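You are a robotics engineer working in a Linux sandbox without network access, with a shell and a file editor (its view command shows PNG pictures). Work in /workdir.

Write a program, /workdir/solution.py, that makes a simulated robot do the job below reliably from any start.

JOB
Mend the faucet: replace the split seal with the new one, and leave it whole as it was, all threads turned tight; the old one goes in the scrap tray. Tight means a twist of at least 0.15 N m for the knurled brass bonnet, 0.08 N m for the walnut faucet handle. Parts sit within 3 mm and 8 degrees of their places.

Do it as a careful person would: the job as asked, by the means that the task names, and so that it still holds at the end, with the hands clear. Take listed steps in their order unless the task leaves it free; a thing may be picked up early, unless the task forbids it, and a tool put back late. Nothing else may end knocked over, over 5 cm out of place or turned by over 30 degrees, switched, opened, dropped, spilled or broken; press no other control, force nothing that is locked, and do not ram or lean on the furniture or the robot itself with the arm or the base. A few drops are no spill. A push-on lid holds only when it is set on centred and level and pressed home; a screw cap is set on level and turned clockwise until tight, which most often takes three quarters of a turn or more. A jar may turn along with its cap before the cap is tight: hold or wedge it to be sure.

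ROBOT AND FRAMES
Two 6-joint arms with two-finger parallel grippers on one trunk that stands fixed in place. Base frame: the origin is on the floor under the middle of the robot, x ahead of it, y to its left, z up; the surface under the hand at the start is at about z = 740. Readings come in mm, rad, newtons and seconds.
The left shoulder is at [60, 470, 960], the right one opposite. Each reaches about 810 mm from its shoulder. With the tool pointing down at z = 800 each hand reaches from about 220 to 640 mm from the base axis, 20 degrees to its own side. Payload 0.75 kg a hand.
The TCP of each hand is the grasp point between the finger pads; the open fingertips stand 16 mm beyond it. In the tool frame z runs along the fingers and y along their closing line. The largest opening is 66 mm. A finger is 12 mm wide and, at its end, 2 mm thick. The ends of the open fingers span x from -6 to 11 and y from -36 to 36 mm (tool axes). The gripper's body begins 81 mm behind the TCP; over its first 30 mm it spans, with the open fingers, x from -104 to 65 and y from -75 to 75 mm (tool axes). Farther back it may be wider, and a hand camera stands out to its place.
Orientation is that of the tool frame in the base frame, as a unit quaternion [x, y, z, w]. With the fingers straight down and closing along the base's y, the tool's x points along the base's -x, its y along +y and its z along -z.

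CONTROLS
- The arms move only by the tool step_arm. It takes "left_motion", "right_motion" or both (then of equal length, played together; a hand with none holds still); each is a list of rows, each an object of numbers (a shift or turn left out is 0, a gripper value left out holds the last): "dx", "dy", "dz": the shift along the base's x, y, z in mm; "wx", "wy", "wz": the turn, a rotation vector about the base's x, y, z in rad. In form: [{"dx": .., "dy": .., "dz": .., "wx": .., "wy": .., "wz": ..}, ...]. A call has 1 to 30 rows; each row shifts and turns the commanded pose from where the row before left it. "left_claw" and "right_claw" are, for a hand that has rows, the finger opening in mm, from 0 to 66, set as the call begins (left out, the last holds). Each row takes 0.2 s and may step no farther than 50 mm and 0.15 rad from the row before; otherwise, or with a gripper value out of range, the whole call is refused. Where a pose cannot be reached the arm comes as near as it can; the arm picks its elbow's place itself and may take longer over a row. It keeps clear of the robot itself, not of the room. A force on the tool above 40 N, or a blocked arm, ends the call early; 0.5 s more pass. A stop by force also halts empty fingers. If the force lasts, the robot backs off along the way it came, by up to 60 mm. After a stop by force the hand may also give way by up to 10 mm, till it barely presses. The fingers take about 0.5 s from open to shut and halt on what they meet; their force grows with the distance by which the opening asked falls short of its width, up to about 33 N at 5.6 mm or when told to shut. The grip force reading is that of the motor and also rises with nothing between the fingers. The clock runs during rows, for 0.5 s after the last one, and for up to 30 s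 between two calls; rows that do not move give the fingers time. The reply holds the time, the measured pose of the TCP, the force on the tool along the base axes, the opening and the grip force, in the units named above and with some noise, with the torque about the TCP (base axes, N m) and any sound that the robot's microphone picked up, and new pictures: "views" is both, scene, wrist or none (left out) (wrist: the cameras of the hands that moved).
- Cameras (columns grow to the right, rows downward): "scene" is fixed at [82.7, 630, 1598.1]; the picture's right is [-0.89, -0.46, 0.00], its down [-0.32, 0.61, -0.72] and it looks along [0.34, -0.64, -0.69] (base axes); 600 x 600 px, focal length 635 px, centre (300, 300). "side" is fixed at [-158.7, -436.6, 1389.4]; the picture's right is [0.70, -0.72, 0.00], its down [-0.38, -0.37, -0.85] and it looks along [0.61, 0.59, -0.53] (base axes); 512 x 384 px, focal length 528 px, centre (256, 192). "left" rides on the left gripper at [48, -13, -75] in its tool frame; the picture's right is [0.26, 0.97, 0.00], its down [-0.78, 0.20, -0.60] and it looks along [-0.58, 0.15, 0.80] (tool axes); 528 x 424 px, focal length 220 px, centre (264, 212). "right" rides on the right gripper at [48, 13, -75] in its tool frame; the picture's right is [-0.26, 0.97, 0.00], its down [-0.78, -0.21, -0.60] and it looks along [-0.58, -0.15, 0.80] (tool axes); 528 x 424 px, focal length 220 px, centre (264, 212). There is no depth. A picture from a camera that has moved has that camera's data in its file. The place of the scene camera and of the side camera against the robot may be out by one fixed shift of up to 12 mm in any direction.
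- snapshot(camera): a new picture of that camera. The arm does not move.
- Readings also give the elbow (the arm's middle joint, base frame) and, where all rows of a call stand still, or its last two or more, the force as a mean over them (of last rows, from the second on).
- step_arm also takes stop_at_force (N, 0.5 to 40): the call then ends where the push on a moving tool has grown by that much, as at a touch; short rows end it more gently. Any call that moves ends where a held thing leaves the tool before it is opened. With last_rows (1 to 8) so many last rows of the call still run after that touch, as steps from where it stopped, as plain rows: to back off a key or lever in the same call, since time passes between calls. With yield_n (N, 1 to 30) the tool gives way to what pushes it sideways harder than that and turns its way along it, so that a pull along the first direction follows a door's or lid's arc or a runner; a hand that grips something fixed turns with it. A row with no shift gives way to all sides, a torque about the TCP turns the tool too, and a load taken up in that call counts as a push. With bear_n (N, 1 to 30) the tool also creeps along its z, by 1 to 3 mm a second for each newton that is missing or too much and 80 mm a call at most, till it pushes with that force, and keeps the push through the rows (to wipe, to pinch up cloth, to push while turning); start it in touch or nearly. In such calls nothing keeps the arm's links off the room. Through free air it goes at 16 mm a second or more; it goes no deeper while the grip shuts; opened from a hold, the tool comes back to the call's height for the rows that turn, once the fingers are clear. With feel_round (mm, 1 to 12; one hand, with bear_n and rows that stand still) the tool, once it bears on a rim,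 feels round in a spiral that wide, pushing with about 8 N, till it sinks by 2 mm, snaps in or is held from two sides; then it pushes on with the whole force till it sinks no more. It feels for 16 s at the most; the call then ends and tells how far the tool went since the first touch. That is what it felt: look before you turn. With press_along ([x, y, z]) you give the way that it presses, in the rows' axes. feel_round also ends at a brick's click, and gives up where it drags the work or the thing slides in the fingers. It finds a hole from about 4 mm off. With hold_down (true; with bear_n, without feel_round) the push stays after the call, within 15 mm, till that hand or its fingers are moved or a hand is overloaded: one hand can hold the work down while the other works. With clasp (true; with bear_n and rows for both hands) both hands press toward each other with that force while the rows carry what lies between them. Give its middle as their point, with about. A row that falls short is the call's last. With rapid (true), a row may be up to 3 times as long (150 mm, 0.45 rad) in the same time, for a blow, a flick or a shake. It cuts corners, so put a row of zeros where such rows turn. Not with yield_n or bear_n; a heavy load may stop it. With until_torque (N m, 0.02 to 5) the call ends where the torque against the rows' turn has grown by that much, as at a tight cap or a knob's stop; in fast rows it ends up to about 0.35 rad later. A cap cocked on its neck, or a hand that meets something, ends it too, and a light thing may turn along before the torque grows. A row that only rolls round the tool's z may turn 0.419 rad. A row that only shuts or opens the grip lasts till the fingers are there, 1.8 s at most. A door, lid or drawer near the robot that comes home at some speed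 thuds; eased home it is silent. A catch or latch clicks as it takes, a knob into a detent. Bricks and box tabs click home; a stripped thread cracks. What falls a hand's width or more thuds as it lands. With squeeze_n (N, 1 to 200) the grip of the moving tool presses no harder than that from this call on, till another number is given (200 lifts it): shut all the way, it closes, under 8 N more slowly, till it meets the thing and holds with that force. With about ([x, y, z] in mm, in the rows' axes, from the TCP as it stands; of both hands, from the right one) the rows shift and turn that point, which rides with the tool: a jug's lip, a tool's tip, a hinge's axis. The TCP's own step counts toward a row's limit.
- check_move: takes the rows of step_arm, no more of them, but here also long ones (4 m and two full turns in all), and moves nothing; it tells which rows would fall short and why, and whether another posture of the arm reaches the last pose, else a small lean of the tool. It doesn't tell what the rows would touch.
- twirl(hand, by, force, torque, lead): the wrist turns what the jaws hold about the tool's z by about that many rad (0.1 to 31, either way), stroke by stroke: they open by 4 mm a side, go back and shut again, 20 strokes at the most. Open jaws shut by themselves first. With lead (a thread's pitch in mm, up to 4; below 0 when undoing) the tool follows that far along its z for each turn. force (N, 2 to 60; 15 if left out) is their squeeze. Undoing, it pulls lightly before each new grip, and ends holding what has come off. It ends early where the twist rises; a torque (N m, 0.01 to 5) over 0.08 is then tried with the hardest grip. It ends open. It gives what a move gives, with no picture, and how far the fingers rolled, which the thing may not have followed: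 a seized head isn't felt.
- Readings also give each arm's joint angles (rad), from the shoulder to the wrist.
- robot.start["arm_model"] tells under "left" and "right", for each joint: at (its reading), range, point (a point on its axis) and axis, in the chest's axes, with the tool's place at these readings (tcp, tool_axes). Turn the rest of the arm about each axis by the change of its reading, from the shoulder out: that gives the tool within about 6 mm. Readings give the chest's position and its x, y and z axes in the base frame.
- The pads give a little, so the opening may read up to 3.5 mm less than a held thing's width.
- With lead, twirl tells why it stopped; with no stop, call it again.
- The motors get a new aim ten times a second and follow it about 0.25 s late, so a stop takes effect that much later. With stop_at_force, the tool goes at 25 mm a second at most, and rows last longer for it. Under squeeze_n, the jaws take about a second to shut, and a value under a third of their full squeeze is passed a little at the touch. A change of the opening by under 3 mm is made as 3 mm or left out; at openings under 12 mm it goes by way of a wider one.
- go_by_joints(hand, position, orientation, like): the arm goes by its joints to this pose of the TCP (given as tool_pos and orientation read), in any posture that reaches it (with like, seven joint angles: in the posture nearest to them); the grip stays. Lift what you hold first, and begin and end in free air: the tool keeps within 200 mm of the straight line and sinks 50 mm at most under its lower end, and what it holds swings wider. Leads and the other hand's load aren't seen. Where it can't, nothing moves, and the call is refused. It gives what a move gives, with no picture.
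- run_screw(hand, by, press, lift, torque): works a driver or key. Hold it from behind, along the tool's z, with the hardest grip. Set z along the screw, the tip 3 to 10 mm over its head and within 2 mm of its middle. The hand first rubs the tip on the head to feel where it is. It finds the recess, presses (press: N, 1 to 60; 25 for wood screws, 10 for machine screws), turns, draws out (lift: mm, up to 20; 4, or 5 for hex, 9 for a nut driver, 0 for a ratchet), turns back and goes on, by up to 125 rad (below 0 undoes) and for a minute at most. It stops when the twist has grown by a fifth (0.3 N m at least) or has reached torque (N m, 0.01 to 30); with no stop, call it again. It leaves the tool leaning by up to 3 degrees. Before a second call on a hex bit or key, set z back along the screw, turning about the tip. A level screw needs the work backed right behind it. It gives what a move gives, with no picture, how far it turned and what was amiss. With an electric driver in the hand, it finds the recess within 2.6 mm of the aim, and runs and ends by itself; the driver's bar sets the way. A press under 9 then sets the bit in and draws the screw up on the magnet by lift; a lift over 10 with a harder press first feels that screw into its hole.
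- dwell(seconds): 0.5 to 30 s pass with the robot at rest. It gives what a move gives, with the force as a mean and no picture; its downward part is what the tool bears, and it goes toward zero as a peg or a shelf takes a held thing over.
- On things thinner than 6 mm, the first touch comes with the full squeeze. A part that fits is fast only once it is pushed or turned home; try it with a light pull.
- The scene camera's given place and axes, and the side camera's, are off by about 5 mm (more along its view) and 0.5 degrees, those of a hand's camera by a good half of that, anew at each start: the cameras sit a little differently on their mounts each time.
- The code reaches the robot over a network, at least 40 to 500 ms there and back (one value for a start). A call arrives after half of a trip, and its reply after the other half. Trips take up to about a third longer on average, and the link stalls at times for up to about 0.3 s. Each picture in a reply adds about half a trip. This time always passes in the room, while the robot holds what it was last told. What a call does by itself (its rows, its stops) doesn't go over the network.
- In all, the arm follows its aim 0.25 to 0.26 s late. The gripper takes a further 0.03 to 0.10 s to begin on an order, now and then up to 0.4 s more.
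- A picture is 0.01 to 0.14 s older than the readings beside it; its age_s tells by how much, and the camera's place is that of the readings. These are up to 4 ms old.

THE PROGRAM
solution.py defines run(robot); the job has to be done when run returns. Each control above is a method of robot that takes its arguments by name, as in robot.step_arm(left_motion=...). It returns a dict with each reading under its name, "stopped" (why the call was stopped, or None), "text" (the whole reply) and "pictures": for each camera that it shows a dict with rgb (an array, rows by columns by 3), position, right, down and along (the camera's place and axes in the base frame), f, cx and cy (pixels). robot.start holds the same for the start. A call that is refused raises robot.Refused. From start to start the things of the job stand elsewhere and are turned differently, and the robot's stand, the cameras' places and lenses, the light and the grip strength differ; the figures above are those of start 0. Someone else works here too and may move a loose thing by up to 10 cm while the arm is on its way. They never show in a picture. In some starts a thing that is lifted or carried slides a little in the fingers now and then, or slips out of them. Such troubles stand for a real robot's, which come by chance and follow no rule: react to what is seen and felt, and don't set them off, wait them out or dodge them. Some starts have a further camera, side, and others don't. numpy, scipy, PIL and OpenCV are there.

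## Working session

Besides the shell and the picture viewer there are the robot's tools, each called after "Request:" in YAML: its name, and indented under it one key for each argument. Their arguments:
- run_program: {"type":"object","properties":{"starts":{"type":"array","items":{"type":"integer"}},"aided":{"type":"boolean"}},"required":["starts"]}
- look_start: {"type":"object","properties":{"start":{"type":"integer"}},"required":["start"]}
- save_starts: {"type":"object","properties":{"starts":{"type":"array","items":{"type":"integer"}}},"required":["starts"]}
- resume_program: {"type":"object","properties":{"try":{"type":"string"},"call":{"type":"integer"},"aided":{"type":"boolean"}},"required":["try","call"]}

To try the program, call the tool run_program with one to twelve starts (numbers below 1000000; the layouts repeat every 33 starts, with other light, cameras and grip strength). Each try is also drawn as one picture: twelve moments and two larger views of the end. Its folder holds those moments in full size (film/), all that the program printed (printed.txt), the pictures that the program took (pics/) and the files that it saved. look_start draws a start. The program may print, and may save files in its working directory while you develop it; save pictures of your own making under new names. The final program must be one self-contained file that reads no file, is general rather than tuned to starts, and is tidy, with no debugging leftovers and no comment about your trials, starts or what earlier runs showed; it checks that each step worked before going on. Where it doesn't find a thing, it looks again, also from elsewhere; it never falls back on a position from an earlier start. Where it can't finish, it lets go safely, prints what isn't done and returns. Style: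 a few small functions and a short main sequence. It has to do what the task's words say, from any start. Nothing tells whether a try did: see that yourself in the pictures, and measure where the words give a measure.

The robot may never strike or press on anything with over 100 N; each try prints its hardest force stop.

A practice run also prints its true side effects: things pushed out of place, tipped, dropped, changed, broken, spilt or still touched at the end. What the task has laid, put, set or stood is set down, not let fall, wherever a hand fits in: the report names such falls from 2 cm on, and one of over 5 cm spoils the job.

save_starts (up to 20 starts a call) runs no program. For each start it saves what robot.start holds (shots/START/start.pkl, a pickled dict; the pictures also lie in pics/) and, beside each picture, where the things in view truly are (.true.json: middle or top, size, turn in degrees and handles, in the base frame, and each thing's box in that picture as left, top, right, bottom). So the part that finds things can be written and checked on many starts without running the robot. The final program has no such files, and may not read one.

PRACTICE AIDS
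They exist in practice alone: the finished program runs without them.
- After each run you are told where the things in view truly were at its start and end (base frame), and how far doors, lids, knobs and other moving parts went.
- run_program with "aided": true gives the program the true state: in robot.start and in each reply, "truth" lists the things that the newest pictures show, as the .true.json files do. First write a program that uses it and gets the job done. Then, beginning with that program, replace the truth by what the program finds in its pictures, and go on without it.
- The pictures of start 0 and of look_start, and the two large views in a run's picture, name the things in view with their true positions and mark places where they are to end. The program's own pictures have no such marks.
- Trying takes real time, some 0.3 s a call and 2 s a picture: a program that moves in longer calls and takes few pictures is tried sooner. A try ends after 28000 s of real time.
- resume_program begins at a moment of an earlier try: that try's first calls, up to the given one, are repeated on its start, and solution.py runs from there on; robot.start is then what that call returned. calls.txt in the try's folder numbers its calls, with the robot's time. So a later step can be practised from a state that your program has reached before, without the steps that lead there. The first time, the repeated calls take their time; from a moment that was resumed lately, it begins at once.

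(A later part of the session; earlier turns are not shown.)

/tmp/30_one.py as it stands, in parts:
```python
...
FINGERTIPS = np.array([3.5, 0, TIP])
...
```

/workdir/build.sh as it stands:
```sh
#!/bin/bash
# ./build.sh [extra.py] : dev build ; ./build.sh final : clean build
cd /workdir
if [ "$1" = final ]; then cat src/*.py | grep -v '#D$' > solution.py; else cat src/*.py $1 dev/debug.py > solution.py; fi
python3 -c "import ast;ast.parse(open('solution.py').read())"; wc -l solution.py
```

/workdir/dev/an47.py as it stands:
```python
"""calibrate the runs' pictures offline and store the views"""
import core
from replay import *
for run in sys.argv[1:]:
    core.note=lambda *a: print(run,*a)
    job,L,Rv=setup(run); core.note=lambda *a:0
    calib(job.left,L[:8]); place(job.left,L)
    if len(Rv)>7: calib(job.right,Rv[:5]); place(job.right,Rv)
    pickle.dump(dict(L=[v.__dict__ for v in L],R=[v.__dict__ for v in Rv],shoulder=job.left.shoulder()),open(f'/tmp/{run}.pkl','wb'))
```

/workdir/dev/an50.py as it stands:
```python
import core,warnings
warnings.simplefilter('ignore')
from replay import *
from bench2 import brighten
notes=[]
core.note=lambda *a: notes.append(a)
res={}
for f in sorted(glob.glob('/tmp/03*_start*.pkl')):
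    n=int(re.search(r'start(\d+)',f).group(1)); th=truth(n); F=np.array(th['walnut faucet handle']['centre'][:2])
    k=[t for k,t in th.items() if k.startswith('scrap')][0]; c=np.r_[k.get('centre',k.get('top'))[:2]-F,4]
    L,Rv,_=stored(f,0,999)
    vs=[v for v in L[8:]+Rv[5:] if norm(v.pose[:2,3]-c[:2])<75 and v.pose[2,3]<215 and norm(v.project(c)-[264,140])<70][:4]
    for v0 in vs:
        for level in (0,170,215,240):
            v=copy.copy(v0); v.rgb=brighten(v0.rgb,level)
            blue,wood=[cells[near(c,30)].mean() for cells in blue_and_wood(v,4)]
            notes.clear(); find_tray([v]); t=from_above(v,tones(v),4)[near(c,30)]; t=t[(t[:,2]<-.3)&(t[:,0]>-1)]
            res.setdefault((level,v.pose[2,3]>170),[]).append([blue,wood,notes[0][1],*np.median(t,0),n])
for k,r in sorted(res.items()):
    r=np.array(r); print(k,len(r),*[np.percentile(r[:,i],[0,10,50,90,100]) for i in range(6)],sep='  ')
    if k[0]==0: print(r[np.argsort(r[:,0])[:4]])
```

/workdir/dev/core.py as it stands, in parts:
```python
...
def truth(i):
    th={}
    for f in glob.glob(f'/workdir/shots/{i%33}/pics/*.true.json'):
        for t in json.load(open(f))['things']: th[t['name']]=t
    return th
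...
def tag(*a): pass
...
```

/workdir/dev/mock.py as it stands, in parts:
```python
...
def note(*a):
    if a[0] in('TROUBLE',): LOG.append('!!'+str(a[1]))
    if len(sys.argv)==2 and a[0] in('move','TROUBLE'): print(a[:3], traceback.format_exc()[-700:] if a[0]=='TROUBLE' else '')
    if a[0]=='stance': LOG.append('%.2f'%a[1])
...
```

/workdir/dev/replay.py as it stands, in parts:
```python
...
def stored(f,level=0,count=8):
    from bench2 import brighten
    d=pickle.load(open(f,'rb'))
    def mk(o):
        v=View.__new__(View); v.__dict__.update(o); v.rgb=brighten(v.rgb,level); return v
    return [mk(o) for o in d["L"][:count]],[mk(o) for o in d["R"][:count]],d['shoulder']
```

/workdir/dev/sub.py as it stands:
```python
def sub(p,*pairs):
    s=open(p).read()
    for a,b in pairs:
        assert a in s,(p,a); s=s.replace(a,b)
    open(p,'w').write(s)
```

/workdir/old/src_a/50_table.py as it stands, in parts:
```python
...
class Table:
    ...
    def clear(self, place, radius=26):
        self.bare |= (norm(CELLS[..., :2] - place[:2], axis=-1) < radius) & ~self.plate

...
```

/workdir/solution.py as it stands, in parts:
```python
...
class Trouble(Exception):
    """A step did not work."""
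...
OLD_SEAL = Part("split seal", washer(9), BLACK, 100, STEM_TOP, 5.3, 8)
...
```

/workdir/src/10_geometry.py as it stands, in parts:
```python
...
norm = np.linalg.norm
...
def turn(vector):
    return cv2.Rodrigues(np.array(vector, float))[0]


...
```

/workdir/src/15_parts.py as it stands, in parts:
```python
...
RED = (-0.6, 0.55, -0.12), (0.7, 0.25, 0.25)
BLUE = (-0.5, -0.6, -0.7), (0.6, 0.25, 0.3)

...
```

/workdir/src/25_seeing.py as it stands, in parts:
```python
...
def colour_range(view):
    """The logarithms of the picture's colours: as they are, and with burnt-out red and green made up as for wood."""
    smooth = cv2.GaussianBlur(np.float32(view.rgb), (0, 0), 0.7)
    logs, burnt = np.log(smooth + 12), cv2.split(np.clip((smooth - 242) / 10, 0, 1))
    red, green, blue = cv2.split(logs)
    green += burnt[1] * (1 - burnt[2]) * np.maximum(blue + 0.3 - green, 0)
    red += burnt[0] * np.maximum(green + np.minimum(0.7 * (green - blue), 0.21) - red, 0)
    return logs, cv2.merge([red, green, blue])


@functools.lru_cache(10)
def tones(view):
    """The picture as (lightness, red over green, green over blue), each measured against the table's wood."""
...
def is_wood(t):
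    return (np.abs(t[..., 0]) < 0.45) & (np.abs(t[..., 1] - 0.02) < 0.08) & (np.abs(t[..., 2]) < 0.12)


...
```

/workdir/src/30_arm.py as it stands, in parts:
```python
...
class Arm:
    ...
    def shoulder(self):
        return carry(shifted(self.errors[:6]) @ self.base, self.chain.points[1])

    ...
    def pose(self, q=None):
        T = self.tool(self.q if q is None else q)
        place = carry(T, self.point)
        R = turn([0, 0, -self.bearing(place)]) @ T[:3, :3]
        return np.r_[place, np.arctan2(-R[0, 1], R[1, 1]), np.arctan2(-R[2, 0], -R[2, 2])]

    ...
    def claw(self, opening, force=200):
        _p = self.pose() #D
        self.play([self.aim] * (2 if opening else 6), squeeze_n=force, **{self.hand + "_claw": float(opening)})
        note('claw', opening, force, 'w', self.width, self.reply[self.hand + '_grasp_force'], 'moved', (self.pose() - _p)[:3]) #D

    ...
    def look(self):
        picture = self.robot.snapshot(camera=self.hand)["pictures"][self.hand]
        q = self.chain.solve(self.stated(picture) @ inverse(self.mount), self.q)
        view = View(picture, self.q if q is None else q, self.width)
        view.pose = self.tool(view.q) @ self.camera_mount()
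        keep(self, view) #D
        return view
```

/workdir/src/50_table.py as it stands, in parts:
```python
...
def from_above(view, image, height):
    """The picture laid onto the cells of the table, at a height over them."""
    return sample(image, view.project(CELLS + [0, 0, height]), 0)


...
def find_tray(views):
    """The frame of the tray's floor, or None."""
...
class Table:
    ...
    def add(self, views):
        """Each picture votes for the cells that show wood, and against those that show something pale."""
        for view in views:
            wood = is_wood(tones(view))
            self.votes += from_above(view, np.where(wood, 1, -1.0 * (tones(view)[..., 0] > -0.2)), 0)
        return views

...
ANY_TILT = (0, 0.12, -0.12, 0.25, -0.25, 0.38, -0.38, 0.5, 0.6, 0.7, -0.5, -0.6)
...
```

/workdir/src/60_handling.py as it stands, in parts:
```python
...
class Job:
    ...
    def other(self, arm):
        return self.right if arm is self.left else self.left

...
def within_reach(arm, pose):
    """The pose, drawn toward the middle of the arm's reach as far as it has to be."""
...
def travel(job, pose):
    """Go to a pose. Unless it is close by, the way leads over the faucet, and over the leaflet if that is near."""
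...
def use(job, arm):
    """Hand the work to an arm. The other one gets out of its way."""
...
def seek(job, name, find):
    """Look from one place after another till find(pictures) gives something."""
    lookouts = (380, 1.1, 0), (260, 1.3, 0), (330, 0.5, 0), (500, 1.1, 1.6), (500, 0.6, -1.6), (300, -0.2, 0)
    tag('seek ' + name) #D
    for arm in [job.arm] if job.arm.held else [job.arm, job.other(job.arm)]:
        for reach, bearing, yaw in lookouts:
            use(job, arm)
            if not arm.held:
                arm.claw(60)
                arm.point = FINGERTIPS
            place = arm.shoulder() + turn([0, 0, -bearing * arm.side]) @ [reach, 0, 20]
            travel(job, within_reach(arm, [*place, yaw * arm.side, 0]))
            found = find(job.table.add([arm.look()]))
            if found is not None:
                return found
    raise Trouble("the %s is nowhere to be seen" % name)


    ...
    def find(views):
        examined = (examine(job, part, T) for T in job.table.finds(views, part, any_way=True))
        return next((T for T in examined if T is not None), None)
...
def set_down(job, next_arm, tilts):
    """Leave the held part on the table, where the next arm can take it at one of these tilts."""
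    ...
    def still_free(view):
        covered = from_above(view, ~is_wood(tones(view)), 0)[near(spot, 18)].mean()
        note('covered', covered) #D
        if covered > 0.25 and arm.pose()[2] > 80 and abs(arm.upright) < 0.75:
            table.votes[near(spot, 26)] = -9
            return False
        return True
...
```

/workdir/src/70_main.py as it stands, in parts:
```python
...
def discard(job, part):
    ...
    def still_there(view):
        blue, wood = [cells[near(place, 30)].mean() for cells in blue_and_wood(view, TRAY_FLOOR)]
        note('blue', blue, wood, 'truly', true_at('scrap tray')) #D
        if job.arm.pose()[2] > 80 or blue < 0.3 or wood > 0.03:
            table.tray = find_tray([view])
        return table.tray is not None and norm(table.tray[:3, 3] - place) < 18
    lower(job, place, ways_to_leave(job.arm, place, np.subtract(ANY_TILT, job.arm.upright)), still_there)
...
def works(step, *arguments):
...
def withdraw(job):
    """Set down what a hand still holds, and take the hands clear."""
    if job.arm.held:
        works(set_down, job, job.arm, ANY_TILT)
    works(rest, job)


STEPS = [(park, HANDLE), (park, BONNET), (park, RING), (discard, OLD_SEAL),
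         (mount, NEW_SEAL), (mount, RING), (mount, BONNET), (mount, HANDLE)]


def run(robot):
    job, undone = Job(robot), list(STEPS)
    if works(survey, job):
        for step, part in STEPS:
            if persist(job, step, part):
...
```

```bash
cd /workdir && python3 - <<'E'
import sys; sys.path.insert(0,'dev')
from sub import sub
sub('src/25_seeing.py',('''    """The logarithms of the picture's colours: as they are, and with burnt-out red and green made up as for wood."""
    smooth = cv2.GaussianBlur(np.float32(view.rgb), (0, 0), 0.7)
    logs, burnt = np.log(smooth + 12), cv2.split(np.clip((smooth - 242) / 10, 0, 1))
    red, green, blue = cv2.split(logs)
''','''    """The least and the most that the logarithms of the picture's colours may be.

    They differ where red and green are burnt out, which are then at most as strong as in wood.
    """
    smooth = cv2.GaussianBlur(np.float32(view.rgb), (0, 0), 0.7)
    (red, green, blue), burnt = cv2.split(np.log(smooth + 12)), cv2.split(np.clip((smooth - 242) / 10, 0, 1))
    blue += burnt[2] * np.maximum(2 * green - red - blue, 0)
    least = cv2.merge([red, green, blue])
'''),('return logs, cv2','return least, cv2'),
('''@functools.lru_cache(10)
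def slopes''','''def is_glare(view):
    """Which pixels are burnt out to white, in a picture so bright that they may well be wood."""
    return (view.rgb.min(-1) > 240) & (tones(view)[..., 0] < 0.05)


@functools.lru_cache(10)
def slopes'''))
sub('src/50_table.py',('''            wood = is_wood(tones(view))
            self.votes += from_above(view, np.where(wood, 1, -1.0 * (tones(view)[..., 0] > -0.2)), 0)
''','''            pale = np.where(is_glare(view), 0.15, tones(view)[..., 0] > -0.2)
            self.votes += from_above(view, np.where(is_wood(tones(view)), 1, -pale), 0)
'''))
sub('src/15_parts.py',('BLUE = (-0.5, -0.6, -0.7)','BLUE = (-0.4, -0.56, -0.68)'))
sub('src/60_handling.py',('from_above(view, ~is_wood(tones(view)), 0)','from_above(view, ~is_wood(tones(view)) & ~is_glare(view), 0)'),
('''    """Look from one place after another till find(pictures) gives something."""
''','''    """Look from one place after another, with empty hands, till find(pictures) gives something."""
'''),
('''    tag('seek ' + name) #D
    for arm in [job.arm] if job.arm.held else [job.arm, job.other(job.arm)]:
        for reach, bearing, yaw in lookouts:
            use(job, arm)
            if not arm.held:
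                arm.claw(60)
                arm.point = FINGERTIPS
            place = arm.shoulder() + turn([0, 0, -bearing * arm.side]) @ [reach, 0, 20]
            travel(job, within_reach(arm, [*place, yaw * arm.side, 0]))
            found = find(job.table.add([arm.look()]))
            if found is not None:
                return found
''','''    if job.arm.held:
        set_down(job, job.arm, ANY_TILT)
    tag('seek ' + name) #D
    for arm, (reach, bearing, yaw) in product([job.arm, job.other(job.arm)], lookouts):
        use(job, arm)
        arm.claw(60)
        arm.point = FINGERTIPS
        place = arm.shoulder() + turn([0, 0, -bearing * arm.side]) @ [reach, 0, 20]
        travel(job, within_reach(arm, [*place, yaw * arm.side, 0]))
        found = find(job.table.add([arm.look()]))
        if found is not None:
            return found
'''))
sub('src/70_main.py',('''        if job.arm.pose()[2] > 80 or blue < 0.3 or wood > 0.03:
            table.tray = find_tray([view])
''','''        found = find_tray([view])
        if blue < 0.3 or wood > 0.03 or (found is not None and job.arm.pose()[2] > 80):
            table.tray = found
'''),
('''    if job.arm.held:
        works(set_down, job, job.arm, ANY_TILT)
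''','''    for _ in range(6):
        if job.arm.held:
            works(set_down, job, job.arm, ANY_TILT)
'''))
E
python3 dev/an50.py | grep '^(' | cut -c1-130 > v/b0.txt &
cat > dev/an51.py <<'E'
import core,warnings
warnings.simplefilter('ignore')
from replay import *
notes=[]
core.note=lambda *a: notes.append(a)
for name,col in (('old',((-0.5, -0.6, -0.7),BLUE[1])),('new',BLUE)):
  core.BLUE=col; bad=[]; good=0
  for f in sorted(glob.glob('/tmp/03*_start*.pkl')):
    n=int(re.search(r'start(\d+)',f).group(1)); th=truth(n); F=np.array(th['walnut faucet handle']['centre'][:2])
    k=[t for k,t in th.items() if k.startswith('scrap')][0]; c=np.r_[k.get('centre',k.get('top'))[:2]-F,4]
    L,Rv,_=stored(f,0,999)
    for v in L+Rv:
        if v.pose[2,3]<300: continue
        notes.clear(); T=find_tray([v])
        if T is None: continue
        if norm(T[:3,3]-c)>25: bad.append((n,v.n,round(float(notes[0][1]),2),int(norm(T[:3,3]-c))))
        else: good+=1
  print(name,good,bad)
E
python3 dev/an51.py; wait; cat v/b0.txt
```

```text
old 216 []
new 221 []
(0, np.False_)  67  [0.51 0.68 0.83 0.86 0.98]  [0. 0. 0. 0. 0.]  [0.6  0.62 0.72 0.78 0.8 ]  [-0.71 -0.6  -0.47 -0.29 -0.22]  [-0
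(0, np.True_)  22  [0.9  0.91 0.98 0.99 1.  ]  [0. 0. 0. 0. 0.]  [0.79 0.84 0.9  0.95 0.97]  [-0.4  -0.35 -0.24 -0.11 -0.08]  [-0.
(170, np.False_)  67  [0.42 0.67 0.81 0.87 0.98]  [0. 0. 0. 0. 0.]  [0.6  0.6  0.7  0.75 0.79]  [-0.72 -0.63 -0.48 -0.26 -0.21]  [
(170, np.True_)  22  [0.16 0.9  0.96 0.99 1.  ]  [0. 0. 0. 0. 0.]  [0.6  0.79 0.87 0.92 0.94]  [-0.4  -0.34 -0.23 -0.1   0.29]  [-
(215, np.False_)  67  [0.45 0.65 0.8  0.86 0.98]  [0. 0. 0. 0. 0.]  [0.6  0.6  0.7  0.75 0.78]  [-0.67 -0.56 -0.43 -0.14 -0.11]  [
(215, np.True_)  22  [0.78 0.83 0.94 0.99 1.  ]  [0. 0. 0. 0. 0.]  [0.77 0.81 0.85 0.91 0.93]  [-0.37 -0.3  -0.13 -0.03  0.  ]  [-
(240, np.False_)  67  [0.34 0.57 0.76 0.87 0.98]  [0. 0. 0. 0. 0.]  [0.6  0.6  0.69 0.77 0.8 ]  [-0.56 -0.46 -0.3   0.    0.25]  [
(240, np.True_)  22  [0.29 0.4  0.83 0.97 0.99]  [0. 0. 0. 0. 0.]  [0.6  0.63 0.79 0.87 0.9 ]  [-0.23 -0.14 -0.05  0.13  0.29]  [-
```

```bash
cd /workdir; (OMP_NUM_THREADS=1 python3 dev/an48.py 0 > v/b0.txt & OMP_NUM_THREADS=1 python3 dev/an48.py 1 > v/b1.txt; wait; cat v/b0.txt v/b1.txt | sed 's/tray //g; s/bare //g; s/leaf //g; s/seal //g'); (OMP_NUM_THREADS=1 python3 dev/bench2.py [215] > v/b0.txt & OMP_NUM_THREADS=1 python3 dev/bench2.py [240] > v/b1.txt; wait; cat v/b0.txt v/b1.txt | cut -c1-70); cat dev/e15.py
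```

```text
111 | 1.00 167 47 0 | 1.00 167 47 1 | 1.01 171 45 3 | 1.00 108 61 3
113 | 0.99 214 2 0 | 1.00 212 2 0 | 1.00 218 1 1 | 1.00 102 50 3
115 | 1.01 172 41 0 | 1.01 173 41 2 | 1.02 163 44 3 | 1.02 123 62 4
117 | 1.02 206 9 0 | 1.02 204 9 1 | 1.03 211 7 2 | 1.02 92 52 -
119 | 1.00 176 44 0 | 0.99 169 43 2 | 0.99 178 38 3 | 0.93 64 73 -
121 | 1.01 176 38 0 | 1.00 174 38 0 | 1.01 179 37 2 | 0.99 60 52 -
123 | 1.03 205 12 1 | 1.03 204 11 0 | 1.03 212 8 2 | 1.03 132 57 2
125 | 1.02 194 23 0 | 1.02 192 24 1 | 1.02 197 21 2 | 1.02 35 66 -
127 | 1.02 199 16 0 | 1.01 197 16 1 | 1.02 200 15 2 | 1.01 147 46 3
129 | 0.99 180 35 1 | 1.00 156 36 1 | 0.99 184 33 - | 0.99 60 65 -
131 | 1.09 177 43 1 | 1.08 175 43 1 | 1.09 181 40 2 | 1.09 50 73 -
133 | 0.97 175 39 0 | 0.96 172 39 2 | 0.96 177 38 2 | 0.96 116 59 3
112 | 0.97 197 17 0 | 0.96 196 17 2 | 0.97 204 15 3 | 0.96 140 46 -
114 | 0.98 186 28 0 | 0.97 184 27 1 | 0.98 191 26 2 | 0.95 108 59 -
116 | 0.97 189 26 1 | 0.97 186 26 1 | 0.97 191 24 2 | 0.97 114 66 3
118 | 0.92 167 27 1 | 0.95 153 25 2 | 0.92 140 44 3 | 0.90 99 59 4
120 | 1.00 191 25 1 | 1.00 189 26 1 | 1.00 192 24 2 | 1.00 120 54 2
122 | 1.02 165 29 0 | 1.01 162 29 1 | 1.01 165 28 2 | 1.00 89 68 -
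124 | 0.98 176 17 0 | 0.97 169 19 0 | 0.96 163 25 2 | 0.96 97 65 3
126 | 1.01 200 18 1 | 1.01 199 18 1 | 1.01 175 38 2 | 1.01 117 60 2
128 | 1.02 151 36 0 | 1.02 148 38 1 | 1.02 124 57 3 | 1.02 92 71 4
130 | 1.01 153 40 0 | 1.01 150 41 1 | 1.01 156 38 3 | 1.00 96 64 3
132 | 1.01 176 41 0 | 1.03 169 41 2 | 1.04 182 37 - | 1.03 43 62 -
134 | 0.98 155 36 0 | 0.98 153 38 2 | 0.98 159 35 3 | 0.97 93 63 4
level 215
  bonnet         hold  16 score [0.55 0.55 0.6 ] med [ 0.1 -0.1  0. ] 
  bonnet         stem  16 score [0.44 0.45 0.51] med [ 0.6 -0.2  0.2] 
  bonnet         table 16 score [0.33 0.43 0.59] med [0.  0.1 0.5] sd 
  friction ring  hold  16 score [0.44 0.46 0.52] med [ 0.1  0.4 -0.5] 
  friction ring  stem  16 score [0.42 0.44 0.48] med [-0.3  0.2 -0.1] 
  friction ring  table 16 score [0.6  0.6  0.62] med [-0.   0.2  0. ] 
  handle         hold  16 score [0.37 0.41 0.5 ] med [-0.3  0.2  0.3] 
  handle         stem  16 score [0.45 0.51 0.55] med [0.3 0.1 0.2] sd 
  handle         table 14 score [0.28 0.31 0.53] med [ 0.2 -0.3  0. ] 
  new seal       hold  16 score [0.44 0.47 0.63] med [ 0.3  0.1 -0.9] 
  new seal       stem  11 score [0.63 0.63 0.66] med [ 0.2 -0.1 -0.8] 
  new seal       table 15 score [0.   0.02 0.6 ] med [-0.  -0.1  0.5] 
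  split seal     hold  16 score [0.55 0.59 0.67] med [ 0.1  0.1 -0.1] 
  split seal     stem  16 score [0.51 0.56 0.61] med [-0.2 -0.1 -0.3] 
  split seal     table 14 score [0.28 0.48 0.59] med [0.3 0.2 0.5] sd 
level 240
  bonnet         hold  16 score [0.55 0.57 0.6 ] med [ 0.2 -0.1 -0. ] 
  bonnet         stem  16 score [0.41 0.43 0.48] med [ 0.8 -0.2  0.2] 
  bonnet         table 16 score [0.34 0.43 0.57] med [-0.1  0.   0.5] 
  friction ring  hold  16 score [0.45 0.47 0.53] med [-0.2  0.2  0.3] 
  friction ring  stem  16 score [0.42 0.42 0.46] med [-0.7  0.2 -0.2] 
  friction ring  table 16 score [0.47 0.59 0.62] med [-0.2  0.3  0. ] 
  handle         hold  16 score [0.25 0.33 0.46] med [-0.2  0.3  0.2] 
  handle         stem  16 score [0.18 0.31 0.52] med [0.3 0.1 0. ] sd 
  handle         table 14 score [0.1  0.26 0.47] med [ 0.3 -0.3  0. ] 
  new seal       hold  16 score [0.49 0.5  0.63] med [ 0.3  0.1 -1.2] 
  new seal       stem  11 score [0.58 0.59 0.65] med [ 0.2 -0.1 -0.3] 
  new seal       table 15 score [0.01 0.02 0.45] med [ 0.1 -0.1  0.5] 
  split seal     hold  16 score [0.45 0.58 0.66] med [ 0.2  0.2 -0.1] 
  split seal     stem  16 score [0.48 0.53 0.59] med [-0.1 -0.1 -0.3] 
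  split seal     table 14 score [0.31 0.31 0.48] med [0.  0.3 0.5] sd 


# the handle is parked close to the seal, and each part is believed to be 6-10 cm from where it is
_free_spots, _choose_pick, _survey, _INJ = free_spots, choose_pick, survey, {}
def survey(job):
    _INJ['rnd'] = np.random.default_rng(int(job.left.robot.start['pictures']['left']['rgb'].sum()))
    _INJ['todo'] = ['crowd', NEW_SEAL, RING, BONNET, HANDLE, OLD_SEAL]
    _survey(job)
def free_spots(table, arm, next_arm):
    spots = _free_spots(table, arm, next_arm)
    if arm.held is HANDLE and 'crowd' in _INJ['todo'] and NEW_SEAL in table.places:
        _INJ['todo'].remove('crowd')
        ring = _INJ['rnd'].permutation(table.places[NEW_SEAL][:3, 3] + 35 * circle(12))
        return [s for s in ring if not on_plate(s, 22) and not table.tray_cells(24)[near(s, 4)].any() and table.top()[near(s, 24)].all()] + spots
    return spots
def choose_pick(job, part, arm, tilts):
    table = job.table
    if part in _INJ['todo'] and part in table.places:
        _INJ['todo'].remove(part)
        true = table.places[part]
        for c in _INJ['rnd'].permutation(circle(16)):
            s = true[:3, 3] * [1, 1, 0] + c * _INJ['rnd'].uniform(70, 100)
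            if table.bare()[near(s, 22)].all() and all(norm((T[:3, 3] - s)[:2]) > 40 for T in table.places.values()):
                table.places[part] = frame(np.eye(3), s)
                ghost = copy.copy(part); table.places[ghost] = true
                choice = choose_grip(job, part, arm, tilts)
                del table.places[ghost]
                if choice:
                    note('DROPPED belief', part.name, s)
                    return part, *choice
        table.places[part] = true
    return _choose_pick(job, part, arm, tilts)
```

View /workdir/v/a.png

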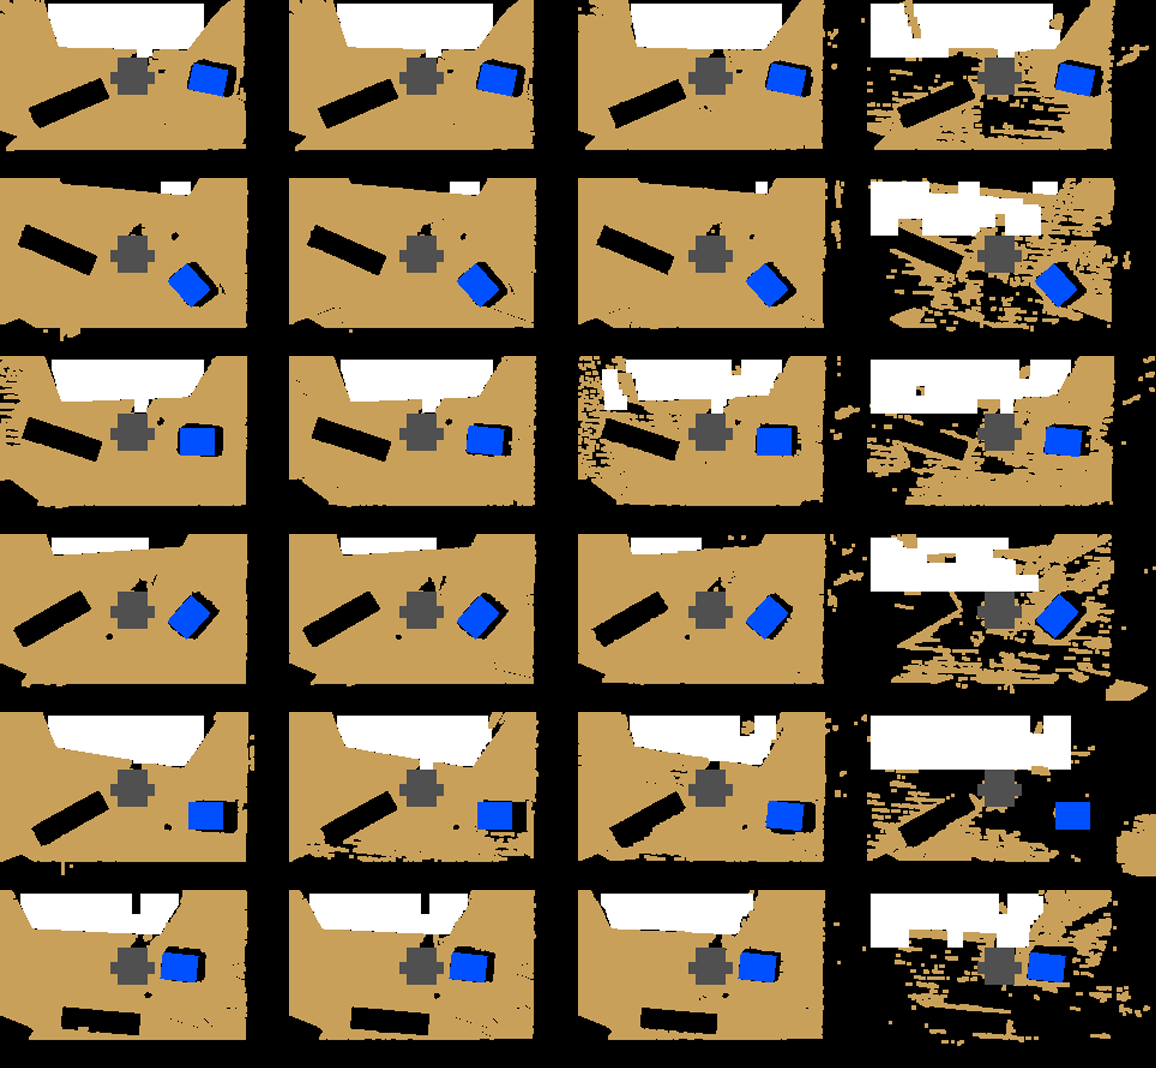

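```bash
cd /workdir && diff -r old/src_run039 src | head -150; cat > dev/e16.py <<'E'


# on some starts the tray is first believed to be 7 cm from where it is
_survey = survey
def survey(job):
    _survey(job)
    if int(job.left.robot.start['pictures']['left']['rgb'].sum()) % 3 == 0 and job.table.tray is not None:
        global lower
        _lower, done = lower, []
        def lower(job, place, choices, still_free):
            if job.arm.held is OLD_SEAL and place[2] > 2 and not done:
                done.append(1); note('DROPPED belief tray'); job.table.tray = None
                raise Trouble('injected: tray lost')
            return _lower(job, place, choices, still_free)
E
./build.sh dev/e16.py
```

```text
diff -r old/src_run039/15_parts.py src/15_parts.py
57c57
< BLUE = (-0.5, -0.6, -0.7), (0.6, 0.25, 0.3)
---
> BLUE = (-0.4, -0.56, -0.68), (0.6, 0.25, 0.3)
diff -r old/src_run039/25_seeing.py src/25_seeing.py
4a5
> TONES = np.float32([[1 / 3, 1, 0], [1 / 3, -1, 1], [1 / 3, 0, -1]])
7a9,22
> def colour_range(view):
>     """The least and the most that the logarithms of the picture's colours may be.
> 
>     They differ where red and green are burnt out, which are then at most as strong as in wood.
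>     """
>     smooth = cv2.GaussianBlur(np.float32(view.rgb), (0, 0), 0.7)
>     (red, green, blue), burnt = cv2.split(np.log(smooth + 12)), cv2.split(np.clip((smooth - 242) / 10, 0, 1))
>     blue += burnt[2] * np.maximum(2 * green - red - blue, 0)
>     least = cv2.merge([red, green, blue])
>     green += burnt[1] * (1 - burnt[2]) * np.maximum(blue + 0.3 - green, 0)
>     red += burnt[0] * np.maximum(green + np.minimum(0.7 * (green - blue), 0.21) - red, 0)
>     return least, cv2.merge([red, green, blue])
> 
> 
11,15c26,30
<     logs = np.log(cv2.GaussianBlur(np.float32(view.rgb), (0, 0), 0.7) + 12)
<     image = logs @ np.float32([[1 / 3, 1, 0], [1 / 3, -1, 1], [1 / 3, 0, -1]])
<     seen = image[::4, ::4].reshape(-1, 3)
<     seen = seen[(np.abs(seen - WOOD) < (0.7, 0.2, 0.22)).all(1)]
<     return image - np.float32(np.median(seen, 0) if len(seen) > 200 else WOOD)
---
>     least, most = colour_range(view)
>     seen = most[::4, ::4].reshape(-1, 3) @ TONES
>     seen = seen[(np.abs(seen - WOOD) < (0.65, 0.2, 0.22)).all(1)]
>     wood = np.float32(np.median(seen, 0) if len(seen) > 200 else WOOD)
>     return np.clip(wood @ np.linalg.inv(TONES) + 0.1, least, most) @ TONES - wood
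19a35,39
> 
> 
> def is_glare(view):
>     """Which pixels are burnt out to white, in a picture so bright that they may well be wood."""
>     return (view.rgb.min(-1) > 240) & (tones(view)[..., 0] < 0.05)
diff -r old/src_run039/30_arm.py src/30_arm.py
5,6c5,6
< # Errors of the readings: base shift and turn, offsets of joints 2 to 6, camera shift and turn, edge bias.
< ERROR_SPREAD = np.r_[40, 40, 20, 0.006, 0.006, 0.05, 0.012, 0.012, 0.06, 0.04, 0.07, 4, 4, 5, [0.005] * 3, 0.15]
---
> # Errors of the readings: base shift and turn, offsets of joints 2 to 6, camera shift and turn, glare.
> ERROR_SPREAD = np.r_[40, 40, 20, 0.006, 0.006, 0.05, 0.012, 0.012, 0.06, 0.04, 0.07, 4, 4, 5, [0.005] * 3, 0.3]
diff -r old/src_run039/40_faucet.py src/40_faucet.py
83c83,86
<     """Fit the camera's pose to the plate's edges and note them in the view. Gives the pose, or None."""
---
>     """Fit the camera's pose to the plate's edges and note them in the view. Gives the pose, or None.
> 
>     The fit allows for the glare by which, in a bright picture, the light side of each edge spreads.
>     """
89c92,93
<         step = robust_fit(lambda x: misfit(view, marks, shifted(x) @ pose), [10] * 3 + [0.1] * 3, scale=0.12 * reach)
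---
>         step = robust_fit(lambda x: misfit(view, marks, shifted(x) @ pose) + x[6],
>                           [10] * 3 + [0.1] * 3 + [1.5], scale=0.12 * reach)
91,92c95,96
<     agreed = np.abs(misfit(view, marks, pose)) < 0.5
<     note('plate', agreed.sum(), len(agreed)) #D
---
>     agreed = np.abs(misfit(view, marks, pose) + step[6]) < 0.5
>     note('plate', agreed.sum(), len(agreed), step[6]) #D
diff -r old/src_run039/50_table.py src/50_table.py
96,97c96,97
<             wood = is_wood(tones(view))
<             self.votes += from_above(view, np.where(wood, 1, -1.0 * (tones(view)[..., 0] > -0.2)), 0)
---
>             pale = np.where(is_glare(view), 0.15, tones(view)[..., 0] > -0.2)
>             self.votes += from_above(view, np.where(is_wood(tones(view)), 1, -pale), 0)
diff -r old/src_run039/60_handling.py src/60_handling.py
62c62
<     """Look from one place after another till find(pictures) gives something."""
---
>     """Look from one place after another, with empty hands, till find(pictures) gives something."""
63a64,65
>     if job.arm.held:
>         set_down(job, job.arm, ANY_TILT)
65,75c67,75
<     for arm in [job.arm] if job.arm.held else [job.arm, job.other(job.arm)]:
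<         for reach, bearing, yaw in lookouts:
<             use(job, arm)
<             if not arm.held:
<                 arm.claw(60)
<                 arm.point = FINGERTIPS
<             place = arm.shoulder() + turn([0, 0, -bearing * arm.side]) @ [reach, 0, 20]
<             travel(job, within_reach(arm, [*place, yaw * arm.side, 0]))
<             found = find(job.table.add([arm.look()]))
<             if found is not None:
<                 return found
---
>     for arm, (reach, bearing, yaw) in product([job.arm, job.other(job.arm)], lookouts):
>         use(job, arm)
>         arm.claw(60)
>         arm.point = FINGERTIPS
>         place = arm.shoulder() + turn([0, 0, -bearing * arm.side]) @ [reach, 0, 20]
>         travel(job, within_reach(arm, [*place, yaw * arm.side, 0]))
>         found = find(job.table.add([arm.look()]))
>         if found is not None:
>             return found
241c241
<         covered = from_above(view, ~is_wood(tones(view)), 0)[near(spot, 18)].mean()
---
>         covered = from_above(view, ~is_wood(tones(view)) & ~is_glare(view), 0)[near(spot, 18)].mean()
diff -r old/src_run039/70_main.py src/70_main.py
40,41c40,42
<         if job.arm.pose()[2] > 80 or blue < 0.3 or wood > 0.03:
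<             table.tray = find_tray([view])
---
>         found = find_tray([view])
>         if blue < 0.3 or wood > 0.03 or (found is not None and job.arm.pose()[2] > 80):
>             table.tray = found
113,114c114,116
<     if job.arm.held:
<         works(set_down, job, job.arm, ANY_TILT)
---
>     for _ in range(6):
>         if job.arm.held:
>             works(set_down, job, job.arm, ANY_TILT)
1634 solution.py
```

Request:
run_program:
  starts: [124,125,1107,1100,1041,1012,1120,1053,1054,1003]
  aided: true

```text
start 124: the program ran to its end; ended at 985 s after 639 calls; force stops 0; side effects: none; picture: runs/048_start124/film.png
truly, at the start (base frame, mm): new seal middle [286.0, 19.0, 744.0], turned 35.0 degrees; knurled brass bonnet middle [370.0, 60.0, 845.0], turned -90.0 degrees; walnut faucet handle middle [370.0, 60.0, 908.0], turned -90.0 degrees; scrap top [395.0, -99.0, 744.0], turned -144.0 degrees; scrap tray middle [395.0, -99.0, 753.0], turned -144.0 degrees; peg board middle [362.0, 288.0, 751.0], turned -117.0 degrees
truly, at the end (base frame, mm): new seal middle [370.0, 60.0, 845.0], turned 83.0 degrees; knurled brass bonnet middle [370.0, 60.0, 846.0], turned 34.0 degrees; walnut faucet handle middle [370.0, 60.0, 908.0], turned -163.0 degrees; split seal middle [396.0, -103.0, 748.0], turned -162.0 degrees; scrap top [395.0, -99.0, 744.0], turned -144.0 degrees; peg board middle [362.0, 288.0, 751.0], turned -117.0 degrees
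Trouble: injected: tray lost
The faucet is mended.
cpu 25 s, 75 views

start 125: the program ran to its end; ended at 1422 s after 906 calls; force stops 0; side effects: none; picture: runs/048_start125/film.png
truly, at the start (base frame, mm): new seal middle [389.0, -195.0, 744.0], turned 108.0 degrees; knurled brass bonnet middle [470.0, 60.0, 845.0], turned -90.0 degrees; walnut faucet handle middle [470.0, 60.0, 908.0], turned -90.0 degrees; scrap top [391.0, -87.0, 744.0], turned 0.0 degrees; scrap tray middle [391.0, -87.0, 753.0], turned 0.0 degrees; peg board middle [421.0, 293.0, 751.0], turned -73.0 degrees
truly, at the end (base frame, mm): new seal middle [470.0, 59.0, 844.0], turned 4.0 degrees; knurled brass bonnet middle [470.0, 60.0, 846.0], turned 149.0 degrees; walnut faucet handle middle [470.0, 60.0, 908.0], turned -105.0 degrees; split seal middle [393.0, -93.0, 748.0], turned 15.0 degrees; scrap top [391.0, -87.0, 744.0], turned 0.0 degrees; peg board middle [421.0, 293.0, 751.0], turned -73.0 degrees
The faucet is mended.
cpu 25 s, 74 views

start 1107: the program ran to its end; ended at 1484 s after 928 calls; force stops 0; side effects: none; picture: runs/048_start1107/film.png
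truly, at the start (base frame, mm): new seal middle [386.0, 137.0, 744.0], turned -82.0 degrees; knurled brass bonnet middle [470.0, 60.0, 845.0], turned -90.0 degrees; walnut faucet handle middle [470.0, 60.0, 908.0], turned -90.0 degrees; scrap top [451.0, -124.0, 744.0], turned 140.0 degrees; scrap tray middle [451.0, -124.0, 753.0], turned 140.0 degrees; peg board middle [444.0, 322.0, 751.0], turned -60.0 degrees
truly, at the end (base frame, mm): new seal middle [470.0, 60.0, 844.0], turned -40.0 degrees; knurled brass bonnet middle [470.0, 60.0, 845.0], turned -104.0 degrees; walnut faucet handle middle [470.0, 60.0, 908.0], turned -104.0 degrees; split seal middle [451.0, -134.0, 748.0], turned -35.0 degrees; scrap top [451.0, -124.0, 744.0], turned 140.0 degrees; peg board middle [444.0, 322.0, 751.0], turned -60.0 degrees
Trouble: injected: tray lost
The faucet is mended.
cpu 25 s, 75 views

start 1100: the program ran to its end; ended at 1392 s after 906 calls; force stops 0; side effects: none; picture: runs/048_start1100/film.png
truly, at the start (base frame, mm): new seal middle [326.0, -15.0, 744.0], turned 55.0 degrees; knurled brass bonnet middle [470.0, 60.0, 845.0], turned -90.0 degrees; walnut faucet handle middle [470.0, 60.0, 908.0], turned -90.0 degrees; scrap top [465.0, -191.0, 744.0], turned -3.0 degrees; peg board middle [337.0, 201.0, 751.0], turned -106.0 degrees; scrap tray middle [465.0, -191.0, 753.0], turned -3.0 degrees
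truly, at the end (base frame, mm): new seal middle [470.0, 60.0, 844.0], turned 66.0 degrees; knurled brass bonnet middle [470.0, 60.0, 846.0], turned -88.0 degrees; walnut faucet handle middle [470.0, 60.0, 908.0], turned -117.0 degrees; split seal middle [467.0, -201.0, 748.0], turned -87.0 degrees; scrap top [465.0, -191.0, 744.0], turned -3.0 degrees; peg board middle [337.0, 201.0, 751.0], turned -106.0 degrees; scrap tray middle [465.0, -191.0, 753.0], turned -3.0 degrees
The faucet is mended.
cpu 24 s, 68 views

start 1041: the program ran to its end; ended at 1383 s after 872 calls; force stops 0; side effects: none; picture: runs/048_start1041/film.png
truly, at the start (base frame, mm): new seal middle [386.0, 137.0, 744.0], turned -82.0 degrees; knurled brass bonnet middle [470.0, 60.0, 845.0], turned -90.0 degrees; walnut faucet handle middle [470.0, 60.0, 908.0], turned -90.0 degrees; scrap top [451.0, -124.0, 744.0], turned 140.0 degrees; scrap tray middle [451.0, -124.0, 753.0], turned 140.0 degrees; peg board middle [444.0, 322.0, 751.0], turned -60.0 degrees
truly, at the end (base frame, mm): new seal middle [470.0, 59.0, 844.0], turned -43.0 degrees; knurled brass bonnet middle [470.0, 60.0, 846.0], turned -79.0 degrees; walnut faucet handle middle [470.0, 60.0, 908.0], turned -105.0 degrees; split seal middle [450.0, -129.0, 748.0], turned 175.0 degrees; scrap top [451.0, -124.0, 744.0], turned 140.0 degrees; peg board middle [444.0, 322.0, 751.0], turned -60.0 degrees
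The faucet is mended.
cpu 23 s, 68 views

start 1012: the program ran to its end; ended at 1332 s after 862 calls; force stops 0; side effects: none; picture: runs/048_start1012/film.png
truly, at the start (base frame, mm): new seal middle [378.0, 11.0, 744.0], turned 116.0 degrees; knurled brass bonnet middle [470.0, 60.0, 845.0], turned -90.0 degrees; walnut faucet handle middle [470.0, 60.0, 908.0], turned -90.0 degrees; scrap top [470.0, -93.0, 744.0], turned 84.0 degrees; peg board middle [295.0, 165.0, 751.0], turned -95.0 degrees; scrap tray middle [470.0, -93.0, 753.0], turned 84.0 degrees
truly, at the end (base frame, mm): new seal middle [470.0, 60.0, 844.0], turned -1.0 degrees; knurled brass bonnet middle [470.0, 60.0, 845.0], turned -88.0 degrees; walnut faucet handle middle [470.0, 60.0, 908.0], turned -105.0 degrees; split seal middle [473.0, -95.0, 748.0], turned -164.0 degrees; scrap top [471.0, -93.0, 744.0], turned 84.0 degrees; peg board middle [295.0, 165.0, 751.0], turned -95.0 degrees
The faucet is mended.
cpu 23 s, 67 views

start 1120: the program ran to its end; ended at 1710 s after 1207 calls; force stops 0; side effects: none; picture: runs/048_start1120/film.png
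truly, at the start (base frame, mm): new seal middle [293.0, 95.0, 744.0], turned 126.0 degrees; knurled brass bonnet middle [370.0, 10.0, 845.0], turned -90.0 degrees; walnut faucet handle middle [370.0, 10.0, 908.0], turned -90.0 degrees; scrap top [346.0, -156.0, 744.0], turned 147.0 degrees; scrap tray middle [346.0, -156.0, 753.0], turned 147.0 degrees; peg board middle [359.0, 287.0, 751.0], turned -102.0 degrees; leaflet middle [581.0, 39.0, 873.0], turned -91.0 degrees
truly, at the end (base frame, mm): new seal middle [370.0, 10.0, 845.0], turned 169.0 degrees; knurled brass bonnet middle [370.0, 10.0, 846.0], turned -169.0 degrees; walnut faucet handle middle [370.0, 10.0, 908.0], turned -76.0 degrees; split seal middle [206.0, -7.0, 744.0], turned 121.0 degrees; scrap top [346.0, -156.0, 744.0], turned 147.0 degrees; peg board middle [359.0, 287.0, 751.0], turned -102.0 degrees; scrap tray middle [346.0, -156.0, 753.0], turned 147.0 degrees
Trouble: injected: tray lost
Trouble: the split seal is not where it was
Trouble: the split seal does not come into the right hand
Trouble: the split seal does not come into the right hand
Trouble: the split seal does not come into the right hand
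Trouble: the right arm was stopped (stopped in row 3 (right hand): the held thing left the tool; the commanded pose is now the measured one)
Trouble: no hand gets at the split seal
Trouble: no hand gets at the split seal
Trouble: the handle is not where it was
Not done: discard the split seal.
cpu 85 s, 189 views

start 1053: the program ran to its end; ended at 1323 s after 957 calls; force stops 0; side effects: none; picture: runs/048_start1053/film.png
truly, at the start (base frame, mm): new seal middle [294.0, -89.0, 744.0], turned -156.0 degrees; knurled brass bonnet middle [420.0, 10.0, 845.0], turned -90.0 degrees; walnut faucet handle middle [420.0, 10.0, 908.0], turned -90.0 degrees; scrap top [420.0, -202.0, 744.0], turned 0.0 degrees; scrap tray middle [420.0, -202.0, 753.0], turned 0.0 degrees; peg board middle [326.0, 209.0, 751.0], turned -119.0 degrees; leaflet middle [640.0, 18.0, 873.0], turned -81.0 degrees
truly, at the end (base frame, mm): new seal middle [420.0, 11.0, 844.0], turned -139.0 degrees; knurled brass bonnet middle [420.0, 10.0, 846.0], turned -141.0 degrees; walnut faucet handle middle [420.0, 10.0, 909.0], turned -102.0 degrees; split seal middle [423.0, -203.0, 748.0], turned 21.0 degrees; scrap top [420.0, -202.0, 744.0], turned 0.0 degrees; peg board middle [326.0, 209.0, 751.0], turned -119.0 degrees; scrap tray middle [420.0, -202.0, 753.0], turned 0.0 degrees
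Trouble: the bonnet sticks on the stem
Trouble: injected: tray lost
The faucet is mended.
cpu 28 s, 77 views

start 1054: the program ran to its end; ended at 1105 s after 747 calls; force stops 0; side effects: none; picture: runs/048_start1054/film.png
truly, at the start (base frame, mm): new seal middle [294.0, 95.0, 744.0], turned 126.0 degrees; knurled brass bonnet middle [370.0, 10.0, 845.0], turned -90.0 degrees; walnut faucet handle middle [370.0, 10.0, 908.0], turned -90.0 degrees; scrap top [346.0, -156.0, 744.0], turned 147.0 degrees; scrap tray middle [346.0, -156.0, 753.0], turned 147.0 degrees; leaflet middle [581.0, 38.0, 873.0], turned -91.0 degrees; peg board middle [359.0, 287.0, 751.0], turned -102.0 degrees
truly, at the end (base frame, mm): new seal middle [370.0, 9.0, 845.0], turned 169.0 degrees; knurled brass bonnet middle [370.0, 10.0, 846.0], turned -168.0 degrees; walnut faucet handle middle [370.0, 10.0, 908.0], turned -79.0 degrees; split seal middle [347.0, -155.0, 748.0], turned 82.0 degrees; scrap top [346.0, -156.0, 744.0], turned 147.0 degrees; peg board middle [359.0, 287.0, 751.0], turned -102.0 degrees; scrap tray middle [346.0, -156.0, 753.0], turned 147.0 degrees
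Trouble: injected: tray lost
The faucet is mended.
cpu 26 s, 75 views

start 1003: the program ran to its end; ended at 1151 s after 646 calls; force stops 0; side effects: none; picture: runs/048_start1003/film.png
truly, at the start (base frame, mm): new seal middle [311.0, -34.0, 744.0], turned -20.0 degrees; knurled brass bonnet middle [420.0, 110.0, 845.0], turned -90.0 degrees; walnut faucet handle middle [420.0, 110.0, 908.0], turned -90.0 degrees; scrap top [462.0, -85.0, 744.0], turned -101.0 degrees; scrap tray middle [462.0, -85.0, 753.0], turned -101.0 degrees; peg board middle [423.0, 397.0, 751.0], turned -72.0 degrees
truly, at the end (base frame, mm): new seal middle [419.0, 110.0, 845.0], turned -11.0 degrees; knurled brass bonnet middle [420.0, 110.0, 846.0], turned -5.0 degrees; walnut faucet handle middle [420.0, 110.0, 908.0], turned 162.0 degrees; split seal middle [460.0, -88.0, 748.0], turned -1.0 degrees; scrap top [462.0, -85.0, 744.0], turned -101.0 degrees; peg board middle [423.0, 397.0, 751.0], turned -72.0 degrees
The faucet is mended.
cpu 23 s, 68 views
```

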